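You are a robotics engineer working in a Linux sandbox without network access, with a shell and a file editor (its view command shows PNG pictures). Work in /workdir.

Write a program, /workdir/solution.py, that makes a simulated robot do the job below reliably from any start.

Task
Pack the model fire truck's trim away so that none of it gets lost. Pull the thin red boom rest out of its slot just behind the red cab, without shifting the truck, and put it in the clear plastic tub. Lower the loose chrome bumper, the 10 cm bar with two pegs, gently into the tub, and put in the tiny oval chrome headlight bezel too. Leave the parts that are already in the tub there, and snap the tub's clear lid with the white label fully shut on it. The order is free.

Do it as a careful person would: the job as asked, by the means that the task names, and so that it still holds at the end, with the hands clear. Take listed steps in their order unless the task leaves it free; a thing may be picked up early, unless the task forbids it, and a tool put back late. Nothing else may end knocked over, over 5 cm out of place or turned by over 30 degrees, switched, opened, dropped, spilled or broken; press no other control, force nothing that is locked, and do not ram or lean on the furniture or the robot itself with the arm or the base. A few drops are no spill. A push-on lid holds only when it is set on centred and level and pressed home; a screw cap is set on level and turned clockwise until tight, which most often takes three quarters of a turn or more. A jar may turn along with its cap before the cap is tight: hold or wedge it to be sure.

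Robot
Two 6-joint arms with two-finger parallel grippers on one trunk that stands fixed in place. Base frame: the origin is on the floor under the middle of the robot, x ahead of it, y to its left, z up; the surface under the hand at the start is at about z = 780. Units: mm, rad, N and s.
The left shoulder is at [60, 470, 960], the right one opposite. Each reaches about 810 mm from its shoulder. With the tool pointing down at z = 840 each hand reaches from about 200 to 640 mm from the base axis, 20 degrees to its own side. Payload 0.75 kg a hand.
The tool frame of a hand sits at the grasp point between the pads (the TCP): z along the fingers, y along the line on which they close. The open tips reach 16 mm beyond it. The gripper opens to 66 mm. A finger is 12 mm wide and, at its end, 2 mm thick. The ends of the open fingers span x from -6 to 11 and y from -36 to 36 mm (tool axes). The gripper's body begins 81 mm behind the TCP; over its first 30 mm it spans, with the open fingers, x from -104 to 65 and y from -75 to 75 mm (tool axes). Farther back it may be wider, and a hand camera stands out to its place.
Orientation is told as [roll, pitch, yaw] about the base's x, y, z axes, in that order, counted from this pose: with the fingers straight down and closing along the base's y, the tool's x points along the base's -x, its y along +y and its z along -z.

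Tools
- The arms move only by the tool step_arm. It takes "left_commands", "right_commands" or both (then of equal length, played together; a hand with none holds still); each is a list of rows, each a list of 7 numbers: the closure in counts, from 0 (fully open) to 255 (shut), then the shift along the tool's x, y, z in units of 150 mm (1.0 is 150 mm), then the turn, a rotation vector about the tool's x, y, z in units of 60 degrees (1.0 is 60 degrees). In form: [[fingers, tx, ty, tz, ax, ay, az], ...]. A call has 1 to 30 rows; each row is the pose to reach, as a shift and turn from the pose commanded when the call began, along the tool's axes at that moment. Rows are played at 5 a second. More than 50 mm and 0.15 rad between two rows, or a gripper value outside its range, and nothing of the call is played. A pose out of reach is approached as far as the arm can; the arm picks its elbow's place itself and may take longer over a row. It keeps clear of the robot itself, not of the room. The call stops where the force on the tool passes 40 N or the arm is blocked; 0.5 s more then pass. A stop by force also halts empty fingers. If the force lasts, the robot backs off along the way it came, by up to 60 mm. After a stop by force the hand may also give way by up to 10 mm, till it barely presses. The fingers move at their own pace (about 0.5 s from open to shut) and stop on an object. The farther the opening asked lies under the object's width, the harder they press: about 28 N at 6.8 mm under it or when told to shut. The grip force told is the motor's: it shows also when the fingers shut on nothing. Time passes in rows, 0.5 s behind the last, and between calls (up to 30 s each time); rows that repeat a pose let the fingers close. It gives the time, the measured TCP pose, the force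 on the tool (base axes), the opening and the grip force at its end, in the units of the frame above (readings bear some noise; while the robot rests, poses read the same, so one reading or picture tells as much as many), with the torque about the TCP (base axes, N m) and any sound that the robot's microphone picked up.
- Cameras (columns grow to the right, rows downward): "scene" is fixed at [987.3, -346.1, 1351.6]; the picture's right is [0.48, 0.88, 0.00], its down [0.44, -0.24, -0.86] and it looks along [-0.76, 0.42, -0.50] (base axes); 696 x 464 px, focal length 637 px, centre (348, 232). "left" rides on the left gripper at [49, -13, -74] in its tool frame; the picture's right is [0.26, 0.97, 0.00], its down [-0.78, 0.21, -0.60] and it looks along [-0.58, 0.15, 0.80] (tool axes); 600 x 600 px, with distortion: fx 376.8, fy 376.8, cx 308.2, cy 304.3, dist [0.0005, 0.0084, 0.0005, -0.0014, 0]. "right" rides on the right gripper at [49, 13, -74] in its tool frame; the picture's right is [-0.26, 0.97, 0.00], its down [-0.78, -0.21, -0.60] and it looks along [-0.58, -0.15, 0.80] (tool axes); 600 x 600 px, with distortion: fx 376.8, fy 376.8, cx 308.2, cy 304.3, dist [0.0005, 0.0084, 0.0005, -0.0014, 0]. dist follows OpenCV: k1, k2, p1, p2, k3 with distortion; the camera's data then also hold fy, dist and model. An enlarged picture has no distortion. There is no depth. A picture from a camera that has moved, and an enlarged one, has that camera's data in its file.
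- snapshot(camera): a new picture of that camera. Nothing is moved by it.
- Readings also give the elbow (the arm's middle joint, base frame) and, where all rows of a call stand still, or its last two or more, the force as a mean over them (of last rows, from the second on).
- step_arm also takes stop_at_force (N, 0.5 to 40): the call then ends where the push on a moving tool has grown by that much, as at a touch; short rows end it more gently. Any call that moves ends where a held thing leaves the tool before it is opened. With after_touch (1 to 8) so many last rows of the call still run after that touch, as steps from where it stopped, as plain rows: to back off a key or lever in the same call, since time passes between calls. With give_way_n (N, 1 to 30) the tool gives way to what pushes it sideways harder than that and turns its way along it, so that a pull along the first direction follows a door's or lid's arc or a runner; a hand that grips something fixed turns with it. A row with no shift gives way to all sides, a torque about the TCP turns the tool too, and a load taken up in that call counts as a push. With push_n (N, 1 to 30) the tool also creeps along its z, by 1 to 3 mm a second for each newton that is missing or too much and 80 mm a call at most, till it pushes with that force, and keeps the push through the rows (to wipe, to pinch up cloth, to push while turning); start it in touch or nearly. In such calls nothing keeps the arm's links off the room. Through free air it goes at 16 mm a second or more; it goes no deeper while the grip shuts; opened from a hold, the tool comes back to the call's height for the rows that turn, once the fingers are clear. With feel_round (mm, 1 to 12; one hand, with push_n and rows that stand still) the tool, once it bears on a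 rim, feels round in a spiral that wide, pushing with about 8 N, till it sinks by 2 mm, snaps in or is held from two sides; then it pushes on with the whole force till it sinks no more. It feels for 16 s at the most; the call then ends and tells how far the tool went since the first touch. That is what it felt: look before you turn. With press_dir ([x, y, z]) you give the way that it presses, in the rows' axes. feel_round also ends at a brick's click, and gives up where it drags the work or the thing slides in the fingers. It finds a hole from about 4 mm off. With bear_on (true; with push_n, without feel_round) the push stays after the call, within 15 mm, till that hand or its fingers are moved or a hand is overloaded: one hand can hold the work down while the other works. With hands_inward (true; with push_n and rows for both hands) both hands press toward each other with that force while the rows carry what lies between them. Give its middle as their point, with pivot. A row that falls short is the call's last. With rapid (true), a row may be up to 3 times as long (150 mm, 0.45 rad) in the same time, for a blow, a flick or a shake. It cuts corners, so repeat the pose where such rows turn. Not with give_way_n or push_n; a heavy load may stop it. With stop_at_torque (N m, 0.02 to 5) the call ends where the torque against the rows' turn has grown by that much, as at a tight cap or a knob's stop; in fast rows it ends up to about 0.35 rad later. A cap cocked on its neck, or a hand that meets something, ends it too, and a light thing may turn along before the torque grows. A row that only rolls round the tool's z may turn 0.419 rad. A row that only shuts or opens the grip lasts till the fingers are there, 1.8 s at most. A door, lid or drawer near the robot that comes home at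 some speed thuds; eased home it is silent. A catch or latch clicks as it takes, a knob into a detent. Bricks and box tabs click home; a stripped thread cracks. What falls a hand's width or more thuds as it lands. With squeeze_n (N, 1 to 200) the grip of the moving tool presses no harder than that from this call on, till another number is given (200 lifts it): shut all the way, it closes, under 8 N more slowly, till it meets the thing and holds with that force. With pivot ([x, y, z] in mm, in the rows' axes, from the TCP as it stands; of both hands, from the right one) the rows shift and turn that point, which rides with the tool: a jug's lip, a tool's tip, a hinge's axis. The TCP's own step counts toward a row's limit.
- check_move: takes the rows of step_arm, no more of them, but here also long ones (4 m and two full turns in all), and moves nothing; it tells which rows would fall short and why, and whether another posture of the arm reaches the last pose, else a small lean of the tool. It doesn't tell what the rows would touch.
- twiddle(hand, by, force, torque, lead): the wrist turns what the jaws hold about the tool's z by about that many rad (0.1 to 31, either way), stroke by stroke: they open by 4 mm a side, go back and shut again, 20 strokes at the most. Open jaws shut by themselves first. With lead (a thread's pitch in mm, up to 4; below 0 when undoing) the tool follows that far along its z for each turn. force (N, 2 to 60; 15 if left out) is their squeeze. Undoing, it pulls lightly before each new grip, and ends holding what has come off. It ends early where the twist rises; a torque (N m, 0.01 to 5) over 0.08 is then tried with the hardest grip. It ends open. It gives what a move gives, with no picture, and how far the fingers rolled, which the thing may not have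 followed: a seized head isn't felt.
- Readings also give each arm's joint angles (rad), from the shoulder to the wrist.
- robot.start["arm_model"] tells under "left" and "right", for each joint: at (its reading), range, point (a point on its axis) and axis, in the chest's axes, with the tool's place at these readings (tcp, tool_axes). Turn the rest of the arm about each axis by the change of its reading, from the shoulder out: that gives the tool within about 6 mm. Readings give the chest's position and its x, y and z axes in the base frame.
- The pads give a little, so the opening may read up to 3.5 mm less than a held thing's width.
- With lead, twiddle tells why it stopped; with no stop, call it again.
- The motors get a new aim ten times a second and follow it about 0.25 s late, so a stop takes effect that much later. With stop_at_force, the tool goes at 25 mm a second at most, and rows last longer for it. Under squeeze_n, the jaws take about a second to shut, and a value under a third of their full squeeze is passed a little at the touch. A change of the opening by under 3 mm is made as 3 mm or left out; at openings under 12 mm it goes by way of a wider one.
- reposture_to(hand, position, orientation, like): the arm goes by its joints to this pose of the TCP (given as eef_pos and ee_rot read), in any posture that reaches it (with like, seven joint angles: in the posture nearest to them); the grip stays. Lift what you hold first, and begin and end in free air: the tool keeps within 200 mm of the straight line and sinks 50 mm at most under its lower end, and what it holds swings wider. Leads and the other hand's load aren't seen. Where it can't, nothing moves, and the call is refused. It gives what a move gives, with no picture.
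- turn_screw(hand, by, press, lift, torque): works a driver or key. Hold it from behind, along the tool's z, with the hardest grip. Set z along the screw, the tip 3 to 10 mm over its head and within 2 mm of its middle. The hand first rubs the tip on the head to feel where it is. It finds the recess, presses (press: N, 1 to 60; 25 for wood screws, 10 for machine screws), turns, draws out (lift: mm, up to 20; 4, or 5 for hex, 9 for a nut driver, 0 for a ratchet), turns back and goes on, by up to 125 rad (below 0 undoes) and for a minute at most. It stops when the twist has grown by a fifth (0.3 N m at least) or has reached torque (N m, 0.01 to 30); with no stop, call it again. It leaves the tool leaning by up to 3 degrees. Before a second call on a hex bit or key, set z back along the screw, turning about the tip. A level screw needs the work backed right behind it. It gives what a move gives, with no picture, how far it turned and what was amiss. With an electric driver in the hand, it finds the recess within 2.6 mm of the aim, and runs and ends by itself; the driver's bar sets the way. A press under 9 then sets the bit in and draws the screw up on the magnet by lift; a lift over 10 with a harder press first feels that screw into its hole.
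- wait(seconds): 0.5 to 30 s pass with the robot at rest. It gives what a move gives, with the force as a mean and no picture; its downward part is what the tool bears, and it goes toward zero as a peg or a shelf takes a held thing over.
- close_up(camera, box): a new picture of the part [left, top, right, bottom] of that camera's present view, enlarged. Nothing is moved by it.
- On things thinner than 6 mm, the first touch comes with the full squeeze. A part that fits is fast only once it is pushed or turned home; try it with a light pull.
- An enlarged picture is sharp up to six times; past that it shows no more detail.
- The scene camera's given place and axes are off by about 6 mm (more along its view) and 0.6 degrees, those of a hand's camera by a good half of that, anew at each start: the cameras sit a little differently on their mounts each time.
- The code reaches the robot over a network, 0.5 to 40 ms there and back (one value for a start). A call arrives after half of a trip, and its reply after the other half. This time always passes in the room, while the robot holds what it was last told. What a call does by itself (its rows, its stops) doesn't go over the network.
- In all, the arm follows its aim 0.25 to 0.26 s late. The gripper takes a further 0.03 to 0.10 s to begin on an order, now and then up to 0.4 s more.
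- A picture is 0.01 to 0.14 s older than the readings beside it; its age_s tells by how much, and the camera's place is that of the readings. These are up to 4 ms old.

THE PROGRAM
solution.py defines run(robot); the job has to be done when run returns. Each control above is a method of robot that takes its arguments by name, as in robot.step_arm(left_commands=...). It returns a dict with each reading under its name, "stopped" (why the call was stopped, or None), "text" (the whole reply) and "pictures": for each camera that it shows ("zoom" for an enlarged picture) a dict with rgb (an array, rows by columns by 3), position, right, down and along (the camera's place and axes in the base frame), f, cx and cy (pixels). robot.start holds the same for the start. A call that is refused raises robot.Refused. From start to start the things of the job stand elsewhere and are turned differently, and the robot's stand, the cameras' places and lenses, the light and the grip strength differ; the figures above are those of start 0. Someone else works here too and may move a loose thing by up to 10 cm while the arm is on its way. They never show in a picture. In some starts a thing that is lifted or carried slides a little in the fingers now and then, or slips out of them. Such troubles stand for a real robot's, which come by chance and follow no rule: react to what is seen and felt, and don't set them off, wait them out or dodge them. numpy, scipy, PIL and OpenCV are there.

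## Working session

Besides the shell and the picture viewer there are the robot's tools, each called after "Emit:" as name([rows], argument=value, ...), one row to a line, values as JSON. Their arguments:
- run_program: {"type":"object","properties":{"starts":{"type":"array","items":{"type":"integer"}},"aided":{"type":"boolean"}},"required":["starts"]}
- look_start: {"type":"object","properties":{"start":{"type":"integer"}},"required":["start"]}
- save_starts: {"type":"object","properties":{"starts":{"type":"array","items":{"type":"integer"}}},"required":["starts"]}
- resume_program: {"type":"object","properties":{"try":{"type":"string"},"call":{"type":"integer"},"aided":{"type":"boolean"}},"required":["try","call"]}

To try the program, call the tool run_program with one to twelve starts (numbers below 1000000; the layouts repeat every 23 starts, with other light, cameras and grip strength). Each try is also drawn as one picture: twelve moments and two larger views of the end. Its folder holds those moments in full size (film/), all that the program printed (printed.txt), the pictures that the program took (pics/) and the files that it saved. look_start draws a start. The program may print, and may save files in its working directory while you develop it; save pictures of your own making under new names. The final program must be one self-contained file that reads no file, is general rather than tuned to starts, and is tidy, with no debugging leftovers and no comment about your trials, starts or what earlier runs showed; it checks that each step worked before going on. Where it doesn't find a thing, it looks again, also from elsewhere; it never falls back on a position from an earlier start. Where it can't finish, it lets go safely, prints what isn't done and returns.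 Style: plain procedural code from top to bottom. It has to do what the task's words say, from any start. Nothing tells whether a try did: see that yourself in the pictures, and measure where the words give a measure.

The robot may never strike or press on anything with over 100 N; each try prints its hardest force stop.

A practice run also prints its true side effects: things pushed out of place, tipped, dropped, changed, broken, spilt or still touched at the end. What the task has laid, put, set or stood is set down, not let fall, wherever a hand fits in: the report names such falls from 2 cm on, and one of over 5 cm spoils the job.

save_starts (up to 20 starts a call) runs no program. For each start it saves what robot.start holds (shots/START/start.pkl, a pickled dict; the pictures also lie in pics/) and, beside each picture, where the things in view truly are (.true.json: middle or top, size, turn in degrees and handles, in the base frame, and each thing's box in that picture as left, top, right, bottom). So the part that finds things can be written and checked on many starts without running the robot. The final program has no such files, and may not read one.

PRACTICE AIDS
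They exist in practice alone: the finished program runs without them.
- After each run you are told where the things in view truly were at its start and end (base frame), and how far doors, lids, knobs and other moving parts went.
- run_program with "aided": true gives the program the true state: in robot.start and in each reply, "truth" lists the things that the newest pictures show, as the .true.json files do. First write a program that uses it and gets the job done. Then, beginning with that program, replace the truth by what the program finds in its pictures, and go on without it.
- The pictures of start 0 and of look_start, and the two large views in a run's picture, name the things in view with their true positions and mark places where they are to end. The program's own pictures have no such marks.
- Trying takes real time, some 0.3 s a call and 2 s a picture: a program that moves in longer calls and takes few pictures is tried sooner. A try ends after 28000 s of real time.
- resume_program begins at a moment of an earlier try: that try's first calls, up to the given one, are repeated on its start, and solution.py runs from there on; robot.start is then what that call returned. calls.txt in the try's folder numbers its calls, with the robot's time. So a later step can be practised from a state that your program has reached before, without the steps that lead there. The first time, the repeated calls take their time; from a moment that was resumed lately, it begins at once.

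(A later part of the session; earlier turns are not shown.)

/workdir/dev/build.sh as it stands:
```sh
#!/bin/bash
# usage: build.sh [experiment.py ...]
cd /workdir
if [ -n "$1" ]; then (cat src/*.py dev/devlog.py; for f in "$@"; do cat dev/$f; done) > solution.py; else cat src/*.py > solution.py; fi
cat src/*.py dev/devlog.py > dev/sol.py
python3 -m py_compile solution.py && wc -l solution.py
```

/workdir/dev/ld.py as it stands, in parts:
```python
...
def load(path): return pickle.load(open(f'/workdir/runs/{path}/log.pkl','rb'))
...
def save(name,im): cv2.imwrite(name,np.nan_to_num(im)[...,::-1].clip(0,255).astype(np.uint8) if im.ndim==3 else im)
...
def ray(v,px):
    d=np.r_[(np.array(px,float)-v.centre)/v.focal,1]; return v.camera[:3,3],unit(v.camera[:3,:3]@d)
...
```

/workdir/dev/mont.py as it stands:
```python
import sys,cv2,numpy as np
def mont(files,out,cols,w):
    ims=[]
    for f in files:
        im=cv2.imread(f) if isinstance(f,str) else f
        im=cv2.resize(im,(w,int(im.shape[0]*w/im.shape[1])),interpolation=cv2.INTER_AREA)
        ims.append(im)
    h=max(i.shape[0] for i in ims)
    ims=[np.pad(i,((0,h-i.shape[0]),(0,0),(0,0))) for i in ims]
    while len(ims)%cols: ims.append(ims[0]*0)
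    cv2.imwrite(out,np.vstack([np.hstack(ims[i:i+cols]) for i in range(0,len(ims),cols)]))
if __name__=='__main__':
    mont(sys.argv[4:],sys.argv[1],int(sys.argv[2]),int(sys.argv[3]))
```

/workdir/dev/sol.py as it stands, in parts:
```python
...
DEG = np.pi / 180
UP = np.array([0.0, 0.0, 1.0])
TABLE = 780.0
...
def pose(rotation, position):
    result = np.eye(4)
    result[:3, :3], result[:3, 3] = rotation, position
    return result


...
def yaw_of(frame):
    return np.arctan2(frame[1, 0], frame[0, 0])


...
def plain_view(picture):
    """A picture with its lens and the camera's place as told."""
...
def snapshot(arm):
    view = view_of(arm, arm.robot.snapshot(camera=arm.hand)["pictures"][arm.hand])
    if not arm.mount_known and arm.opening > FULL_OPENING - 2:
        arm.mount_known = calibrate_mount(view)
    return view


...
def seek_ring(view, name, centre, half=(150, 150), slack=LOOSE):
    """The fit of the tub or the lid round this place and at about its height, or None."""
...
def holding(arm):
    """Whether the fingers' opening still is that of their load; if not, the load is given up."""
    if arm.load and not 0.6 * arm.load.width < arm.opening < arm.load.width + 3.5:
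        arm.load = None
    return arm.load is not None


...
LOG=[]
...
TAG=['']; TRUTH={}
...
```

```bash
cd /workdir; python3 - <<'E'
from PIL import Image
d='runs/035_start1003/pics/'
names=['071_left','072_zoom','084_zoom','089_left','092_left','101_left']
W=Image.new('RGB',(1500,1000))
for i,n in enumerate(names):
    im=Image.open(d+n+'.png').convert('RGB'); im.thumbnail((500,500)); W.paste(im,((i%3)*500,(i//3)*500))
W.save('dev/m1.png')
E
ls runs/035_start1011/pics/*.png | xargs -n1 basename | tr '\n' ' '
```

```text
000_left.png 000_right.png 000_scene.png 003_left.png 006_left.png 008_left.png 012_right.png 014_right.png 017_right.png 022_left.png 025_left.png 027_left.png 030_left.png 032_left.png 036_right.png 039_right.png 041_right.png 044_right.png 046_right.png 053_left.png 054_zoom.png 058_left.png 061_left.png 063_left.png 064_zoom.png 067_left.png 068_zoom.png 085_zoom.png 096_zoom.png 101_right.png 103_right.png 106_right.png 107_zoom.png 109_zoom.png 119_zoom.png 129_left.png 131_left.png 135_left.png 136_zoom.png 139_left.png 140_zoom.png 159_left.png 160_zoom.png 171_zoom.png 179_zoom.png 189_left.png 191_left.png 195_left.png 196_zoom.png 198_left.png 199_zoom.png 201_left.png 202_zoom.png 213_zoom.png 222_zoom.png 231_left.png 233_left.png 236_left.png 237_zoom.png 240_right.png 243_right.png 262_right.png 265_left.png 267_left.png 269_left.png 273_right.png 275_right.png 277_right.png 279_right.png 282_left.png 284_left.png 286_left.png 290_right.png 292_right.png 294_right.png 296_right.png 298_right.png 300_right.png 320_right.png 323_right.png 341_left.png 347_left.png 355_right.png 378_right.png 
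```

View /workdir/dev/m1.png

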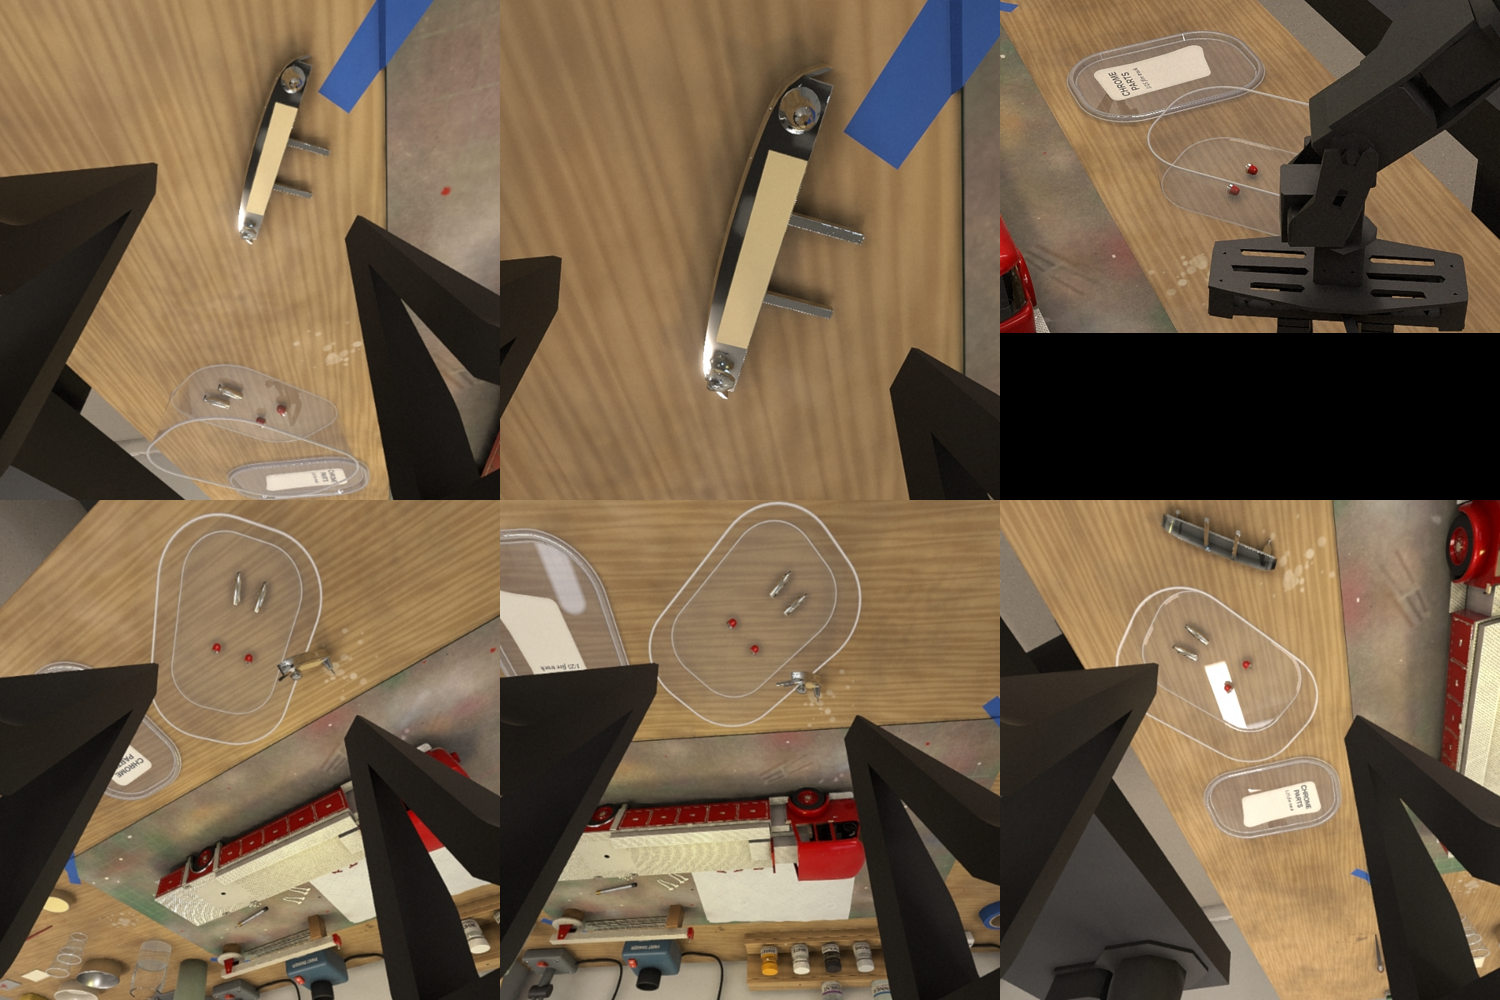

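```bash
cd /workdir; python3 dev/mont.py dev/m2.png 4 380 $(for n in 067_left 068_zoom 085_zoom 096_zoom 101_right 109_zoom 119_zoom 129_left 195_left 196_zoom 198_left 199_zoom 236_left 262_right 265_left 320_right; do echo runs/035_start1011/pics/$n.png; done)
```

```text
(no output)
```

View /workdir/dev/m2.png

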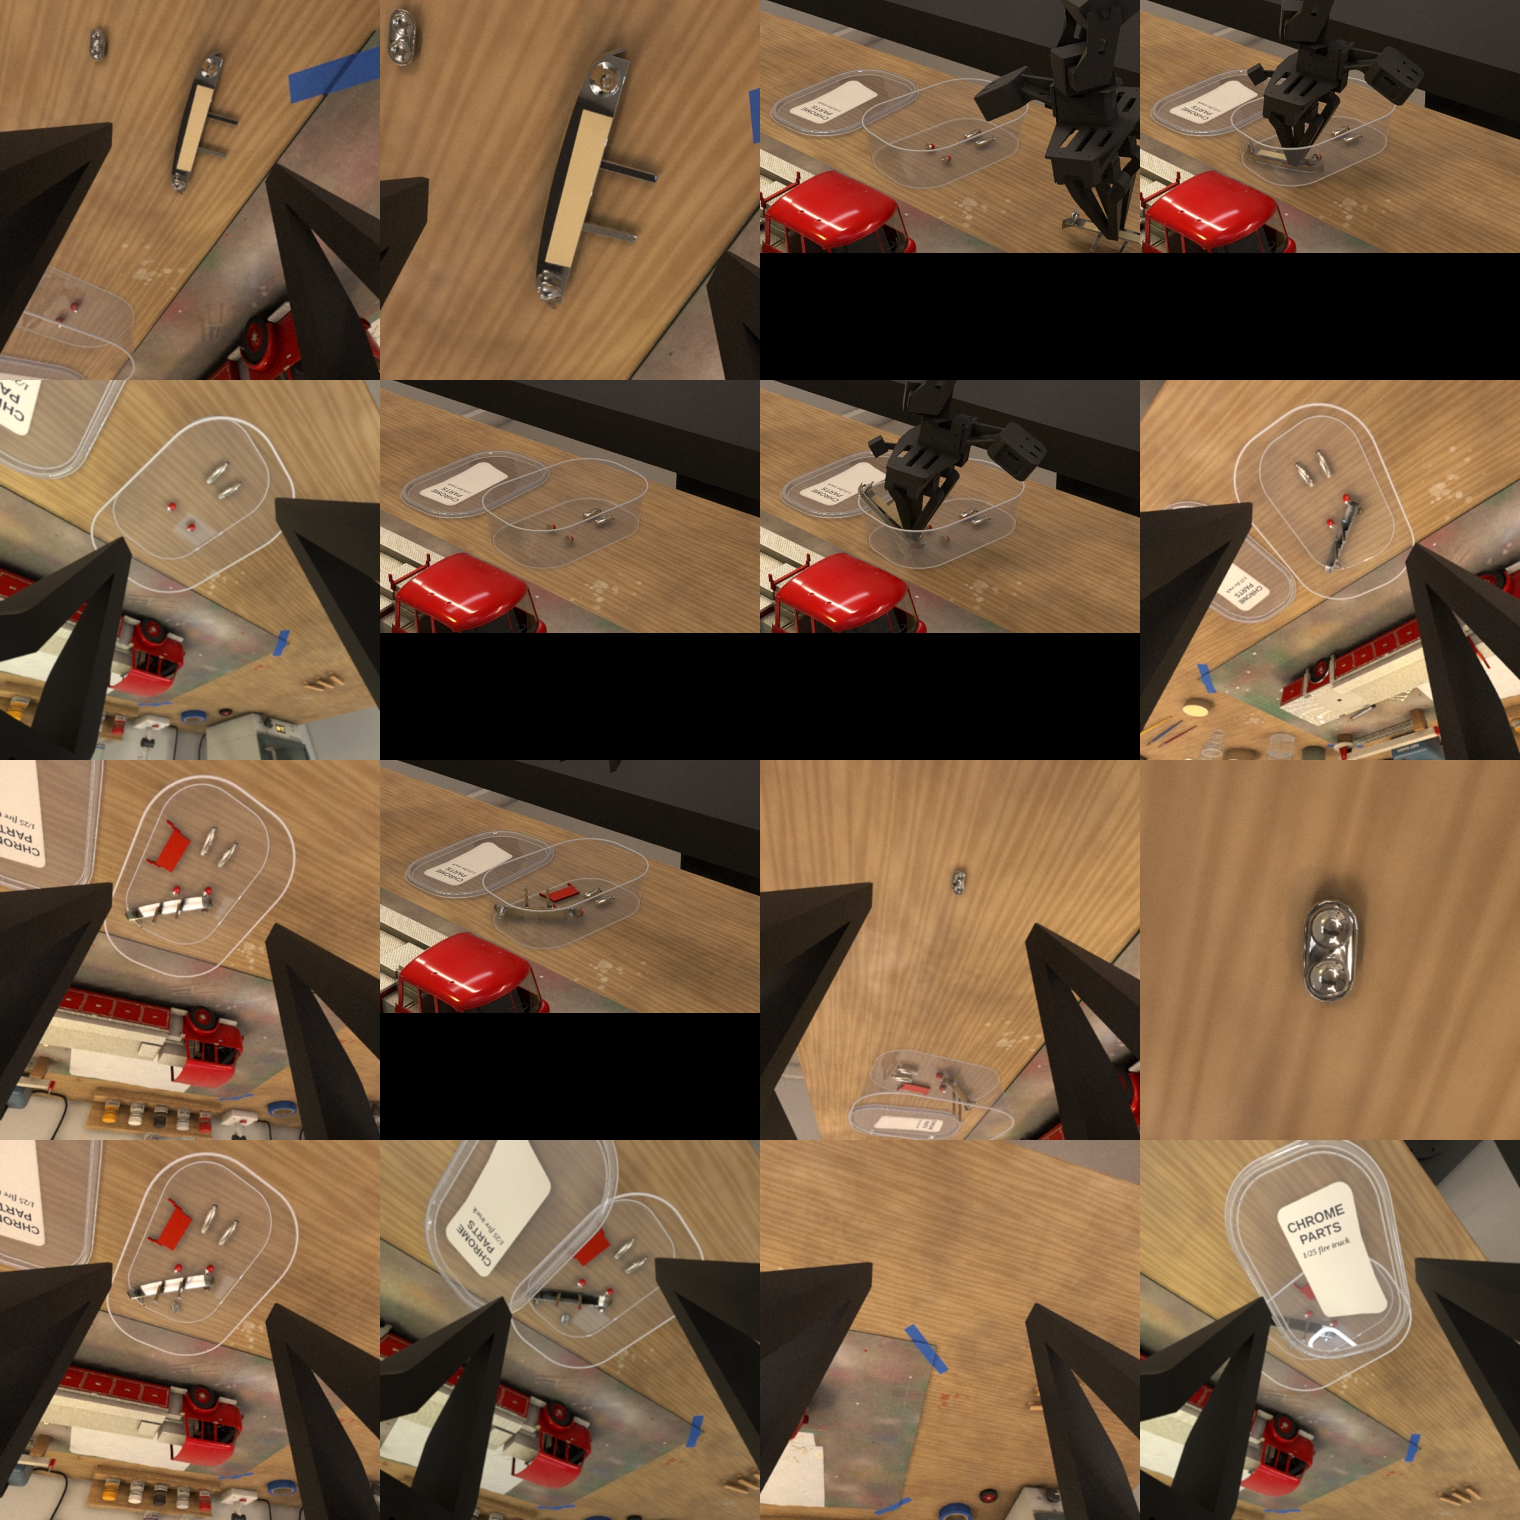

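```bash
cd /workdir; for s in runs/035_*; do echo -n "$s "; ls $s/pics/*.png | wc -l; done; grep -l "left the tool" runs/0[2-3]*/trace.txt | wc -l; ls runs/0[2-3]*/trace.txt | wc -l; grep -h -m1 "left the tool" runs/034*/trace.txt | cut -c1-300
```

```text
runs/035_start1000 56
runs/035_start1001 58
runs/035_start1002 58
runs/035_start1003 79
runs/035_start1004 55
runs/035_start1005 55
runs/035_start1006 58
runs/035_start1007 56
runs/035_start1008 57
runs/035_start1009 56
runs/035_start1010 60
runs/035_start1011 84
10
50
 175   327s       !! stopped stopped in row 6 (right hand): the held thing left the tool; the commanded pose is now the measured one []
 172   329s       !! stopped stopped in row 5 (right hand): the held thing left the tool; the commanded pose is now the measured one []
```

```bash
cd /workdir; cp solution.py solution_035.py; cp -r src src_035; dev/build.sh trace.py; python3 - <<'E'
import glob,re
for d in sorted(glob.glob('/workdir/runs/0[2-3]*/trace.txt')):
    L=open(d).read().split('\n'); cur=None; o=[]
    for l in L:
        m=re.search(r' take (\w+) ([a-z ]+?) <.*-> True',l)
        if m: cur=m.group(2)
        if 'left the tool' in l: o.append(cur+'@'+l.split()[0])
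    if o: print(d.split('/')[-2],o)
E
```

```text
1859 solution.py
022_start4 ['bezel@233', 'bezel@276']
022_start5 ['bumper@74', 'bumper@108', 'lid@235']
027_start11 ['lid@195', 'lid@215']
028_start13 ['lid@216']
030_start16 ['lid@360', 'lid@385']
031_start16 ['lid@410', 'lid@441']
031_start19 ['lid@403']
033_start61 ['lid@179']
034_start52 ['lid@175']
034_start58 ['lid@172']
```

Emit:
run_program(starts=[1003,1011], aided=true)

```text
start 1003: the program ran to its end; ended at 423 s after 231 calls; force stops 0; side effects: none; picture: runs/036_start1003/film.png
truly, at the start (base frame, mm): boom rest middle [638.0, 53.0, 854.0], turned -89.0 degrees; parts tub middle [372.0, 47.0, 805.0], turned -140.0 degrees; chrome bumper middle [450.0, 289.0, 792.0], turned -30.0 degrees; headlight bezel middle [300.0, 299.0, 782.0], turned 7.0 degrees; magnifier head middle [652.0, 268.0, 1254.0], turned to -0.0 degrees (shut -15.0, open 60.0); tub lid middle [380.0, -150.0, 783.0], turned -90.0 degrees; roof beacon middle [372.0, 28.0, 786.0], turned -144.0 degrees; model extinguisher middle [340.0, 76.0, 785.0], turned -134.0 degrees; truck cab middle [637.0, 128.0, 841.0], turned -89.0 degrees; model extinguisher middle [358.0, 89.0, 785.0], turned -144.0 degrees; front left wheel middle [595.0, 104.0, 804.0], turned to -0.0 degrees (shut 0.0, open 360.0); clothes peg leg middle [521.0, 590.0, 790.0], turned to -0.0 degrees (shut 0.0, open 14.0); clothes peg middle [520.0, 585.0, 784.0], turned -95.0 degrees; clothes peg leg middle [550.0, 590.0, 790.0], turned to -0.0 degrees (shut 0.0, open 14.0); clothes peg middle [550.0, 585.0, 784.0], turned -87.0 degrees
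truly, at the end (base frame, mm): boom rest middle [337.0, 40.0, 783.0], turned -172.0 degrees; parts tub middle [373.0, 46.0, 805.0], turned -139.0 degrees; chrome bumper middle [412.0, 4.0, 794.0], turned -49.0 degrees; headlight bezel middle [379.0, 63.0, 783.0], turned -34.0 degrees; wax tin middle [555.0, -480.0, 787.0], turned -90.0 degrees; cement brush middle [545.0, -661.0, 783.0], turned -92.0 degrees; dusting brush middle [507.0, -684.0, 785.0], turned -89.0 degrees; wide paint brush middle [580.0, -662.0, 784.0], turned -86.0 degrees; fine paint brush middle [612.0, -661.0, 783.0], turned -89.0 degrees; mixing cup middle [670.0, -570.0, 801.0], turned -90.0 degrees; model extinguisher middle [359.0, 88.0, 785.0], turned -143.0 degrees
truly, parts that move: magnifier head turns from -15 (shut) to 60 (open) degrees: -0 at the start, -0 to -0 on the way, -0 at the end; front left wheel turns from 0 (shut) to 360 (open) degrees: -0 at the start, -0 to 4.7 on the way, 1 at the end; clothes peg leg turns from 0 (shut) to 14 (open) degrees: -0 at the start, -0 to -0 on the way, -0 at the end; clothes peg leg turns from 0 (shut) to 14 (open) degrees: -0 at the start, -0 to -0 on the way, -0 at the end; clothes peg leg turns from 0 (shut) to 14 (open) degrees: -0 at the start, -0 to -0 on the way, -0 at the end; rear left wheel turns from 0 (shut) to 360 (open) degrees: -0 at the start, -0 to 1 on the way, 1 at the end; clothes peg leg turns from 0 (shut) to 14 (open) degrees: -0 at the start, -0 to -0 on the way, -0 at the end
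The trim is in the tub and the lid is shut.
 178   326s       !! stopped stopped in row 12 (right hand): the held thing left the tool; the commanded pose is now the measured one []
 224   406s        !! stopped None ['heard: snap']

start 1011: the program ran to its end; ended at 411 s after 219 calls; force stops 1, the hardest at 40 N; side effects: none; picture: runs/036_start1011/film.png
truly, at the start (base frame, mm): boom rest middle [638.0, 53.0, 854.0], turned -89.0 degrees; parts tub middle [393.0, 28.0, 805.0], turned -101.0 degrees; chrome bumper middle [443.0, 263.0, 792.0], turned 13.0 degrees; headlight bezel middle [364.0, 278.0, 782.0], turned 102.0 degrees; tub lid middle [380.0, -150.0, 783.0], turned -90.0 degrees; model extinguisher middle [350.0, 31.0, 785.0], turned -95.0 degrees; roof beacon middle [405.0, 13.0, 786.0], turned -105.0 degrees; model extinguisher middle [356.0, 52.0, 785.0], turned -105.0 degrees; roof beacon middle [413.0, 44.0, 786.0], turned -105.0 degrees; truck cab middle [637.0, 128.0, 841.0], turned -89.0 degrees; rear left wheel middle [608.0, -175.0, 804.0], turned to -0.0 degrees (shut 0.0, open 360.0); model fire truck middle [640.0, -49.0, 824.0], turned -89.0 degrees; front right wheel middle [679.0, 106.0, 804.0], turned to -0.0 degrees (shut 0.0, open 360.0); rear right wheel middle [677.0, -173.0, 804.0], turned to -0.0 degrees (shut 0.0, open 360.0); clothes peg leg middle [521.0, 590.0, 790.0], turned to -0.0 degrees (shut 0.0, open 14.0); clothes peg middle [520.0, 585.0, 784.0], turned -95.0 degrees
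truly, at the end (base frame, mm): boom rest middle [373.0, -2.0, 783.0], turned -118.0 degrees; parts tub middle [394.0, 29.0, 805.0], turned -101.0 degrees; chrome bumper middle [433.0, 23.0, 794.0], turned -160.0 degrees; headlight bezel middle [390.0, 51.0, 783.0], turned 170.0 degrees; wax tin middle [555.0, -480.0, 787.0], turned -90.0 degrees; cement brush middle [545.0, -661.0, 783.0], turned -92.0 degrees; dusting brush middle [507.0, -684.0, 785.0], turned -89.0 degrees; wide paint brush middle [580.0, -662.0, 784.0], turned -86.0 degrees; fine paint brush middle [612.0, -661.0, 783.0], turned -89.0 degrees; mixing cup middle [670.0, -570.0, 801.0], turned -90.0 degrees
truly, parts that move: rear left wheel turns from 0 (shut) to 360 (open) degrees: -0 at the start, -5.6 to -0 on the way, -5.6 at the end; front right wheel turns from 0 (shut) to 360 (open) degrees: -0 at the start, -5.6 to 0.4 on the way, -5.6 at the end; rear right wheel turns from 0 (shut) to 360 (open) degrees: -0 at the start, -5.6 to -0 on the way, -5.6 at the end; clothes peg leg turns from 0 (shut) to 14 (open) degrees: -0 at the start, -0 to -0 on the way, -0 at the end; clothes peg leg turns from 0 (shut) to 14 (open) degrees: -0 at the start, -0 to -0 on the way, -0 at the end; clothes peg leg turns from 0 (shut) to 14 (open) degrees: -0 at the start, -0 to -0 on the way, -0 at the end; clothes peg leg turns from 0 (shut) to 14 (open) degrees: -0 at the start, -0 to -0 on the way, -0 at the end; front left wheel turns from 0 (shut) to 360 (open) degrees: -0 at the start, -5.6 to 0.4 on the way, -5.6 at the end
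The trim is in the tub and the lid is shut.
 212   394s        !! stopped stopped in row 5 (left hand): the force on the tool passed its limit at 40 N (the readings are from after the stop); the
 214   398s       !! stopped None ['heard: snap']
```

```bash
cd /workdir; for f in $(grep -l DROPPED runs/*/trace.txt); do echo "== $f"; grep -E "DROPPED|TRUTH (chrome|boom|head)| pack |lay_flat" $f | grep -v "DROPPED lid" | awk '{$2="";print}' | cut -c1-80 | awk '/DROPPED/{c=0} {if(/TRUTH/){c++; if(c<=1)print}else print}' | tr '\n' '|' | sed 's/TRUTH//g; s/  */ /g; s/open [0-9.]* F \[[^]]*\]*//g' | cut -c1-620; echo; done | head -60
```

```text
== runs/028_start12/trace.txt
64 chrome bumper [379.0, 303.0, 804.0] -88.0 1|67 !! DROPPED bumper tip [370. 245.6 847.1] |70 chrome bumper [351.0, 217.0, 792.0] -115.0 0|103 pack bumper -> True|138 pack boom rest -> True|162 !! DROPPED bezel tip [361.7 164.9 845.4] |165 headlight bezel [361.0, 166.0, 782.0] -171.0 0|202 pack bezel -> True|

== runs/028_start13/trace.txt
66 chrome bumper [335.0, 301.0, 805.0] 6.0 1|69 !! DROPPED bumper tip [337.6 246. 851.1] |72 chrome bumper [351.0, 258.0, 792.0] 36.0 0|106 pack bumper -> True|145 pack boom rest -> True|165 !! DROPPED bezel tip [280.6 43.6 845.4] |168 headlight bezel [276.0, 47.0, 782.0] -97.0 0|201 pack bezel -> True|

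== runs/028_start14/trace.txt
68 chrome bumper [452.0, 289.0, 802.0] -29.0 0|71 !! DROPPED bumper tip [439.6 263.7 847.4] |74 chrome bumper [449.0, 253.0, 792.0] -28.0 0|114 pack bumper -> True|152 pack boom rest -> True|168 !! DROPPED bezel tip [353.2 171.2 845.4] |171 headlight bezel [349.0, 167.0, 782.0] -28.0 0|204 pack bezel -> True|

== runs/028_start15/trace.txt
66 chrome bumper [432.0, 209.0, 803.0] 122.0 1|69 !! DROPPED bumper tip [433. 191.5 850.5] |72 chrome bumper [414.0, 265.0, 792.0] 83.0 0|492 pack bumper -> True|530 pack boom rest -> True|546 !! DROPPED bezel tip [347.1 223.6 844.8] |549 headlight bezel [344.0, 283.0, 782.0] -157.0 180|588 pack bezel -> True|

== runs/030_start15/trace.txt
66 chrome bumper [432.0, 210.0, 803.0] 123.0 0|69 !! DROPPED bumper tip [429.7 171.7 849.2] |72 chrome bumper [443.0, 186.0, 792.0] 91.0 0|106 pack bumper -> True|122 !! DROPPED boom rest tip [520.9 101.2 902.1] |125 boom rest [538.0, 98.0, 796.0] -89.0 0|187 pack boom rest -> False|203 !! DROPPED bezel tip [358.3 188. 844.9] |206 headlight bezel [395.0, 236.0, 782.0] -13.0 180|242 pack bezel -> True|

== runs/030_start16/trace.txt
64 chrome bumper [300.0, 228.0, 804.0] 147.0 1|67 !! DROPPED bumper tip [396.1 99.9 850.8] |71 chrome bumper [372.0, 116.0, 811.0] -162.0 48|137 pack bumper -> False|160 !! DROPPED boom rest tip [489.2 31. 885.9] |164 boom rest [506.0, 69.0, 785.0] -177.0 90|209 pack boom rest -> True|225 !! DROPPED bezel tip [308.1 79.1 846.4] |228 headlight bezel [307.0, 92.0, 782.0] -8.0 180|261 pack bezel -> True|

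== runs/030_start17/trace.txt
65 chrome bumper [381.0, 268.0, 805.0] 99.0 1|68 !! DROPPED bumper tip [372.5 123.7 848.2] |71 chrome bumper [401.0, 172.0, 792.0] 29.0 0|104 pack bumper -> True|127 !! DROPPED boom rest tip [482.7 55.2 892.1] |130 boom rest [546.0, 104.0, 785.0] 124.0 90|536 pack boom rest -> False|555 !! DROPPED bezel tip [364.6 122.3 844.1] |558 headlight bezel [349.0, 124.0, 782.0] 135.0 0|597 pack bezel -> True|

== runs/030_start18/trace.txt
65 chrome bumper [395.0, 166.0, 801.0] -134.0 1|68 !! DROPPED bumper tip [405.6 130.9 849.3] |71 chrome bumper [408.0, 111.0, 792.0] -95.0 0|105 pack bumper -> True|123 !! DROPPED boom rest tip [450.7 41. 895.7] |126 boom rest [442.0, 8.0, 788.0] 112.0 87|180 pack boom rest -> True|196 !! DROPPED bezel tip [305.9 79.3 842.4] |199 headlight bezel [168.0, 18.0, 48.0] -63.0 0|325 pack bezel -> False|

== runs/031_start15/trace.txt
66 chrome bumper [432.0, 209.0, 802.0] 123.0 0|69 !! DROPPED bumper tip [430.4 171. 848. ] |72 chrome bumper [415.0, 217.0, 794.0] -119.0 120|78 lay_flat <418.1 226.7 780.0 y150.2 t0.0> -> None|81 lay_flat <397.4 185.0 780.0 y-168.9 t0.0> -> None|136 pack bumper -> False|157 !! DROPPED boom rest tip [520.2 102.6 902.4] |160 boom rest [540.0, 100.0, 796.0] -89.0 0|171 lay_flat <540.5 102.1 780.0 y-178.9 t0.0> -> None|212 pack boom rest -> True|228 !! DROPPED bezel tip [356.8 187.5 845. ] |231 headlight bezel [392.0, 219.0, 782.0] -119.0 0|264 pack bezel -> True|

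== runs/031_start16/trace.txt
64 chrome bumper [299.0, 229.0, 804.0] 147.0 1|68 !! DROPPED bumper tip [382.3 104.8 851.3] |71 chrome bumper [395.0, 113.0, 799.0] -15.0 90|80 lay_flat <395.2 108.4 780.0 y165.4 t0.0> -> None|82 lay_flat <397.2 110.3 780.0 y165.5 t0.0> -> None|139 pack bumper -> False|162 !! DROPPED boom rest tip [492.9 35.7 889. ] |166 boom rest [557.0, 21.0, 785.0] 12.0 90|172 lay_flat <551.7 24.7 780.0 y104.1 t0.0> -> None|174 lay_flat <555.5 28.7 780.0 y102.4 t0.0> -> None|225 pack boom rest -> False|241 !! DROPPED bezel tip [345.3 31.9 846.2] |244 headlight bezel [341.0, 32.0, 783.0] -88.0 0|266 lay_flat <394.9 106.5 780.0 

== runs/031_start17/trace.txt
65 chrome bumper [381.0, 269.0, 803.0] 98.0 1|68 !! DROPPED bumper tip [373.9 122.7 846.7] |71 chrome bumper [404.0, 178.0, 792.0] 59.0 0|104 pack bumper -> True|122 !! DROPPED boom rest tip [489.3 54.6 896.5] |125 boom rest [527.0, 108.0, 785.0] -144.0 90|145 lay_flat <517.5 105.5 780.0 y125.2 t0.0> -> None|157 lay_flat <521.5 109.4 780.0 y127.0 t0.0> -> None|213 pack boom rest -> True|232 !! DROPPED bezel tip [365.2 119.7 847.2] |235 headlight bezel [379.0, 94.0, 782.0] -62.0 180|291 pack bezel -> True|

== runs/031_start19/trace.txt
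65 chrome bumper [397.0, 299.0, 802.0] -129.0 0|69 !! DROPPED bumper tip [411.3 52.3 847.4] |73 chrome bumper [397.0, 56.0, 813.0] 176.0 136|75 lay_flat <437.6 65.4 780.0 y158.7 t0.0> -> None|77 lay_flat <447.2 40.3 780.0 y129.6 t0.0> -> None|132 pack bumper -> True|149 !! DROPPED boom rest tip [458. 12.3 896.8] |152 boom rest [560.0, 0.0, 796.0] -106.0 0|165 lay_flat <551.5 -11.0 780.0 y163.2 t0.0> -> None|174 lay_flat <545.2 -20.8 780.0 y179.9 t0.0> -> None|219 pack boom rest -> True|237 !! DROPPED bezel tip [278.7 23. 847.3] |240 boom rest [425.0, -2.0, 783.0] 49.0 90|274 lay_flat <217.7 -80.3 780.0 y73.0 t0.0
```

```bash
cd /workdir; cat > dev/t40.py <<'E'
from ld import *
import json
from PIL import Image
def pic(run,n):
    d=json.load(open(f'/workdir/runs/{run}/pics/{n}.json')); d['rgb']=np.array(Image.open(f'/workdir/runs/{run}/pics/{n}.png').convert('RGB')); return d
for n in ('064_zoom','085_zoom','096_zoom','107_zoom','109_zoom','119_zoom','136_zoom','196_zoom','237_zoom'):
    v=plain_view(pic('035_start1011',n)); place=np.array([393,28,780.])
    fit=seek_ring(v,'tub',place)
    if fit:
        eye,s=v.camera[:3,3],fit.pose[:3,3]-v.camera[:3,3]
        print(n,eye+s*(TABLE-eye[2])/s[2]-place,yaw_of(fit.pose)/DEG,fit.support,fit.in_view)
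    else: print(n,None)
E
cd dev; python3 t40.py; grep -n -B6 -A3 "force on the tool" ../runs/036_start1011/trace.txt | cut -c1-170
```

```text
064_zoom [10.91 10.31  0.  ] 169.39329999404927 [0.99 1.  ] 1.0
085_zoom [10.91 10.33  0.  ] 169.4121802263987 [0.86 1.  ] 1.0
096_zoom [15.22 -2.5   0.  ] 170.8770882999961 [0.7  0.83] 1.0
107_zoom [14.72 -1.62  0.  ] 170.86047062177383 [0.99 0.99] 1.0
109_zoom [14.69 -1.63  0.  ] 170.85525162027488 [1.   0.98] 1.0
119_zoom [17.76 -4.36  0.  ] 170.28012243732036 [0.62 0.83] 1.0
136_zoom [17.38 -4.62  0.  ] 170.95038290695123 [1.   0.97] 1.0
196_zoom [17.57 -4.76  0.  ] 170.96559500891038 [0.99 0.97] 1.0
237_zoom [16.28 -2.26  0.  ] 171.10904945090667 [1.   0.97] 1.0
106- 206   384s    bear_down left [-0.9  0.7  1.2 -0.   1.1 -0. ] 4 -> None tip [396.2  32.4 827. ] open 0.0 F [-6.  8.  7.]
107- 207   386s    bear_down left [-0.9  0.7  1.2 -0.   1.1 -0. ] 7 -> None tip [396.1  32.5 826.9] open 0.0 F [-1.  4.  8.]
108- 208   388s    bear_down left [-0.9  0.7  1.2 -0.   1.1 -0. ] 10 -> None tip [396.3  32.9 826.9] open 0.0 F [ 15. -20.  17.]
109- 209   389s    bear_down left [-0.9  0.7  1.2 -0.   1.1 -0. ] 13 -> None tip [396.2  33.1 826.9] open 0.0 F [ 5. -7. 16.]
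110- 210   391s    bear_down left [-0.9  0.7  1.2 -0.   1.1 -0. ] 16 -> None tip [396.   33.5 826.8] open 0.0 F [ 16. -22.  21.]
111- 211   393s    bear_down left [-0.9  0.7  1.2 -0.   1.1 -0. ] 19 -> None tip [395.2  33.9 826.6] open 0.0 F [ 10. -14.  24.]
112: 212   394s        !! stopped stopped in row 5 (left hand): the force on the tool passed its limit at 40 N (the readings are from after the stop); the commanded pose 
113: 212   394s    bear_down left [-0.9  0.7  1.2 -0.   1.1 -0. ] 22 -> stopped in row 5 (left hand): the force on the tool passed its limit at 40 N (the readings are fro
114- 213   396s    bear_down left [-0.9  0.7  1.2 -0.   1.1 -0.1] 1.00 -> None tip [395.2  33.7 827.1] open 0.0 F [ 5. -6.  5.]
115- 214   398s       !! stopped None ['heard: snap']
116- 214   398s   press_lid  -> True 
```

```bash
cd /workdir; python3 dev/mont.py dev/m2.png 2 696 $(for n in 085_zoom 096_zoom 107_zoom 119_zoom; do echo runs/035_start1011/pics/$n.png; done); sed -n 52,100p runs/035_start1011/calls.txt | awk '{printf "%s:%s:%s  ",$1,$2,$4}'; echo; sed -n 1,200p runs/036_start1011/trace.txt | grep -n -E "best_grasp|arrive|take|stow|let_go|tub_off" | head -12 | cut -c1-200
```

```text
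52:120.5:step_arm  53:120.5:snapshot  54:120.9:close_up  55:123.1:step_arm  56:124.3:step_arm  57:125.8:step_arm  58:127.1:step_arm  59:128.4:step_arm  60:129.6:step_arm  61:130.7:step_arm  62:132.4:step_arm  63:133.8:step_arm  64:135.1:step_arm  65:136.4:step_arm  66:137.6:step_arm  67:139.5:step_arm  68:141.8:step_arm  69:141.8:close_up  70:146.8:step_arm  71:151.5:step_arm  72:154.0:step_arm  73:155.0:step_arm  74:156.5:step_arm  75:157.8:step_arm  76:159.2:step_arm  77:160.3:step_arm  78:160.3:close_up  79:165.2:step_arm  80:166.8:step_arm  81:170.5:step_arm  82:170.5:snapshot  83:172.4:step_arm  84:172.4:snapshot  85:175.1:step_arm  86:175.2:snapshot  87:175.3:close_up  88:180.5:step_arm  89:180.5:close_up  90:185.4:step_arm  91:189.9:step_arm  92:190.9:step_arm  93:192.6:step_arm  94:194.1:step_arm  95:195.5:step_arm  96:197.0:step_arm  97:197.0:close_up  98:198.8:step_arm  99:200.1:step_arm  100:201.8:step_arm  
8:  51   105s  tub_off_from_afar  -> [ 9.5  4.2 -0.2] 
11:  51   105s    best_grasp  bumper <430.5 267.2 780.0 y-75.4 t0.0> -> left c5.2 w15 <431.8 262.2 798.1 y104.6 t8.0> [ 0.6 -0.2 -0.8] 
14:  65   133s    arrive left <431.3 263.3 799.6 y103.4 t8.0> [ 0.6 -0.2 -0.8] -> True off [ 0.1 -0.4 -0.1] F [-14.   8.   4.]
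15:  67   136s    take left bumper <430.1 268.3 780.0 y-76.6 t0.0> 14.60 -> True tip [431.1 268.7 783.4] open 14.3 F [-12.   8.   4.]
20:  69   138s    tub_off_from_afar  -> [ 9.5  4.2 -0.2] 
22:  77   157s   arrive left <442.4 39.3 801.2 y-70.0 t8.0> [-0. -0. -1.] -> True off [0.7 0.8 0. ] F [-18.  20.   4.]
24:  78   157s    tub_off_from_afar  -> [ 9.7  4.4 -0.2] 
26:  82   164s   let_go left 21.30 -> None tip [443.4  33.1 848.4] open 21.3 F [-2.  3. -9.]
27:  82   164s  stow  left -> True 
30:  92   184s   tub_off_from_afar  -> [9.5 4.4 0.1] 
35: 103   204s    arrive left <611.2 62.0 871.7 y2.2 t47.0> [ 0.6  0.  -0.8] -> True off [-1.  -0.4 -0.3] F [-4.  4.  5.]
36: 104   206s    take left boom rest <638.4 64.5 849.8 y2.2 t90.0> 3.00 -> True tip [627.2  63.2 862.9] open 2.6 F [-3.  1.  5.]
```

View /workdir/dev/m2.png

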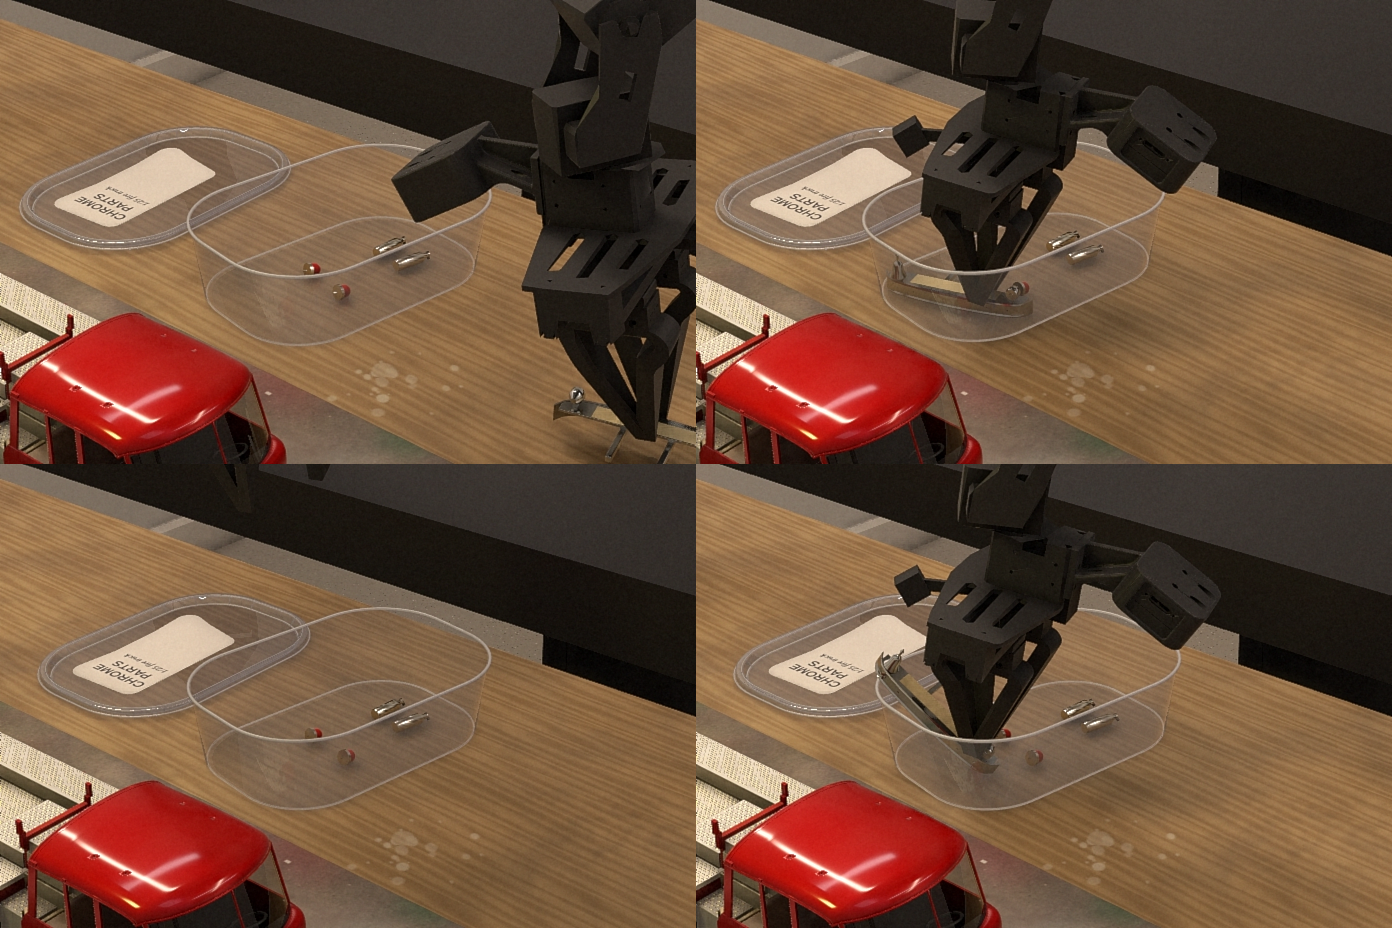

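```bash
cd /workdir; cat > dev/t41.py <<'E'
from ld import *
import json,sys,os
from PIL import Image
def pic(f):
    d=json.load(open(f[:-4]+'.json')); d['rgb']=np.array(Image.open(f).convert('RGB')); return d
for run in sorted(glob.glob('/workdir/runs/035_*')):
    sc=json.load(open(run+'/pics/000_scene.json')); o=[]; first=None
    for f in sorted(glob.glob(run+'/pics/*_zoom.png')):
        d=pic(f)
        if np.linalg.norm(np.array(d['position'])-sc['position'])>1: continue
        v=plain_view(d)
        if first is None:
            e,s=ray(v,np.array(v.rgb.shape[1::-1])/2); place=e+s*(805-e[2])/s[2]-25*UP
        fit=seek_ring(v,'tub',place)
        if fit:
            eye,s=v.camera[:3,3],fit.pose[:3,3]-v.camera[:3,3]; p=eye+s*(TABLE-eye[2])/s[2]
            if first is None: first=p
            o.append('%.0f'%np.linalg.norm(p-first))
        else: o.append('-')
    print(run[-4:],' '.join(o))
E
cd dev; python3 t41.py; cd ..
cat > dev/inhand.py <<'E'


_arrive2=arrive
def arrive(arm,goal,way=None,**k):
    r=_arrive2(arm,goal,way,**k)
    if arm.load and arm.load.name!='lid': peek(arm,'floor')
    return r
def peek(arm,where):
    old=TAG[0]; TAG[0]='inhand'; v=snapshot(arm); TAG[0]=old
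    LOG[-1].update(where=where,held=arm.load.held.copy(),name=arm.load.name,truth=dict(TRUTH))
_move2=move
def move(arm,*goals,**k):
    if len(goals)==5 and arm.load:
        peek(arm,'lifted'); _move2(arm,*goals[:4],**k)
        if holding(arm): peek(arm,'over')
        return _move2(arm,goals[4],**k)
    return _move2(arm,*goals,**k)
E
dev/build.sh trace.py inhand.py
```

```text
1000 0 0 1 1 - - 1 1 1 1
1001 0 0 0 1 1 1 1 1 1 1
1002 0 0 0 0 0 1 2 2 2 2
1003 0 - 0 0 2 5 5 5 5
1004 0 - 0 0 0 0 0 - 0 1
1005 0 0 0 0 0 0 0 0 0 2
1006 0 0 - 0 0 0 0 0 - 2
1007 - 0 0 - - - - 0 0 -
1008 0 0 0 0 0 0 1 1 1 1
1009 0 0 0 0 0 0 0 0 - 0
1010 0 0 1 2 2 2 3 - 3 3
1011 0 0 14 13 13 16 16 16 16 16 16 16 14
1876 solution.py
```

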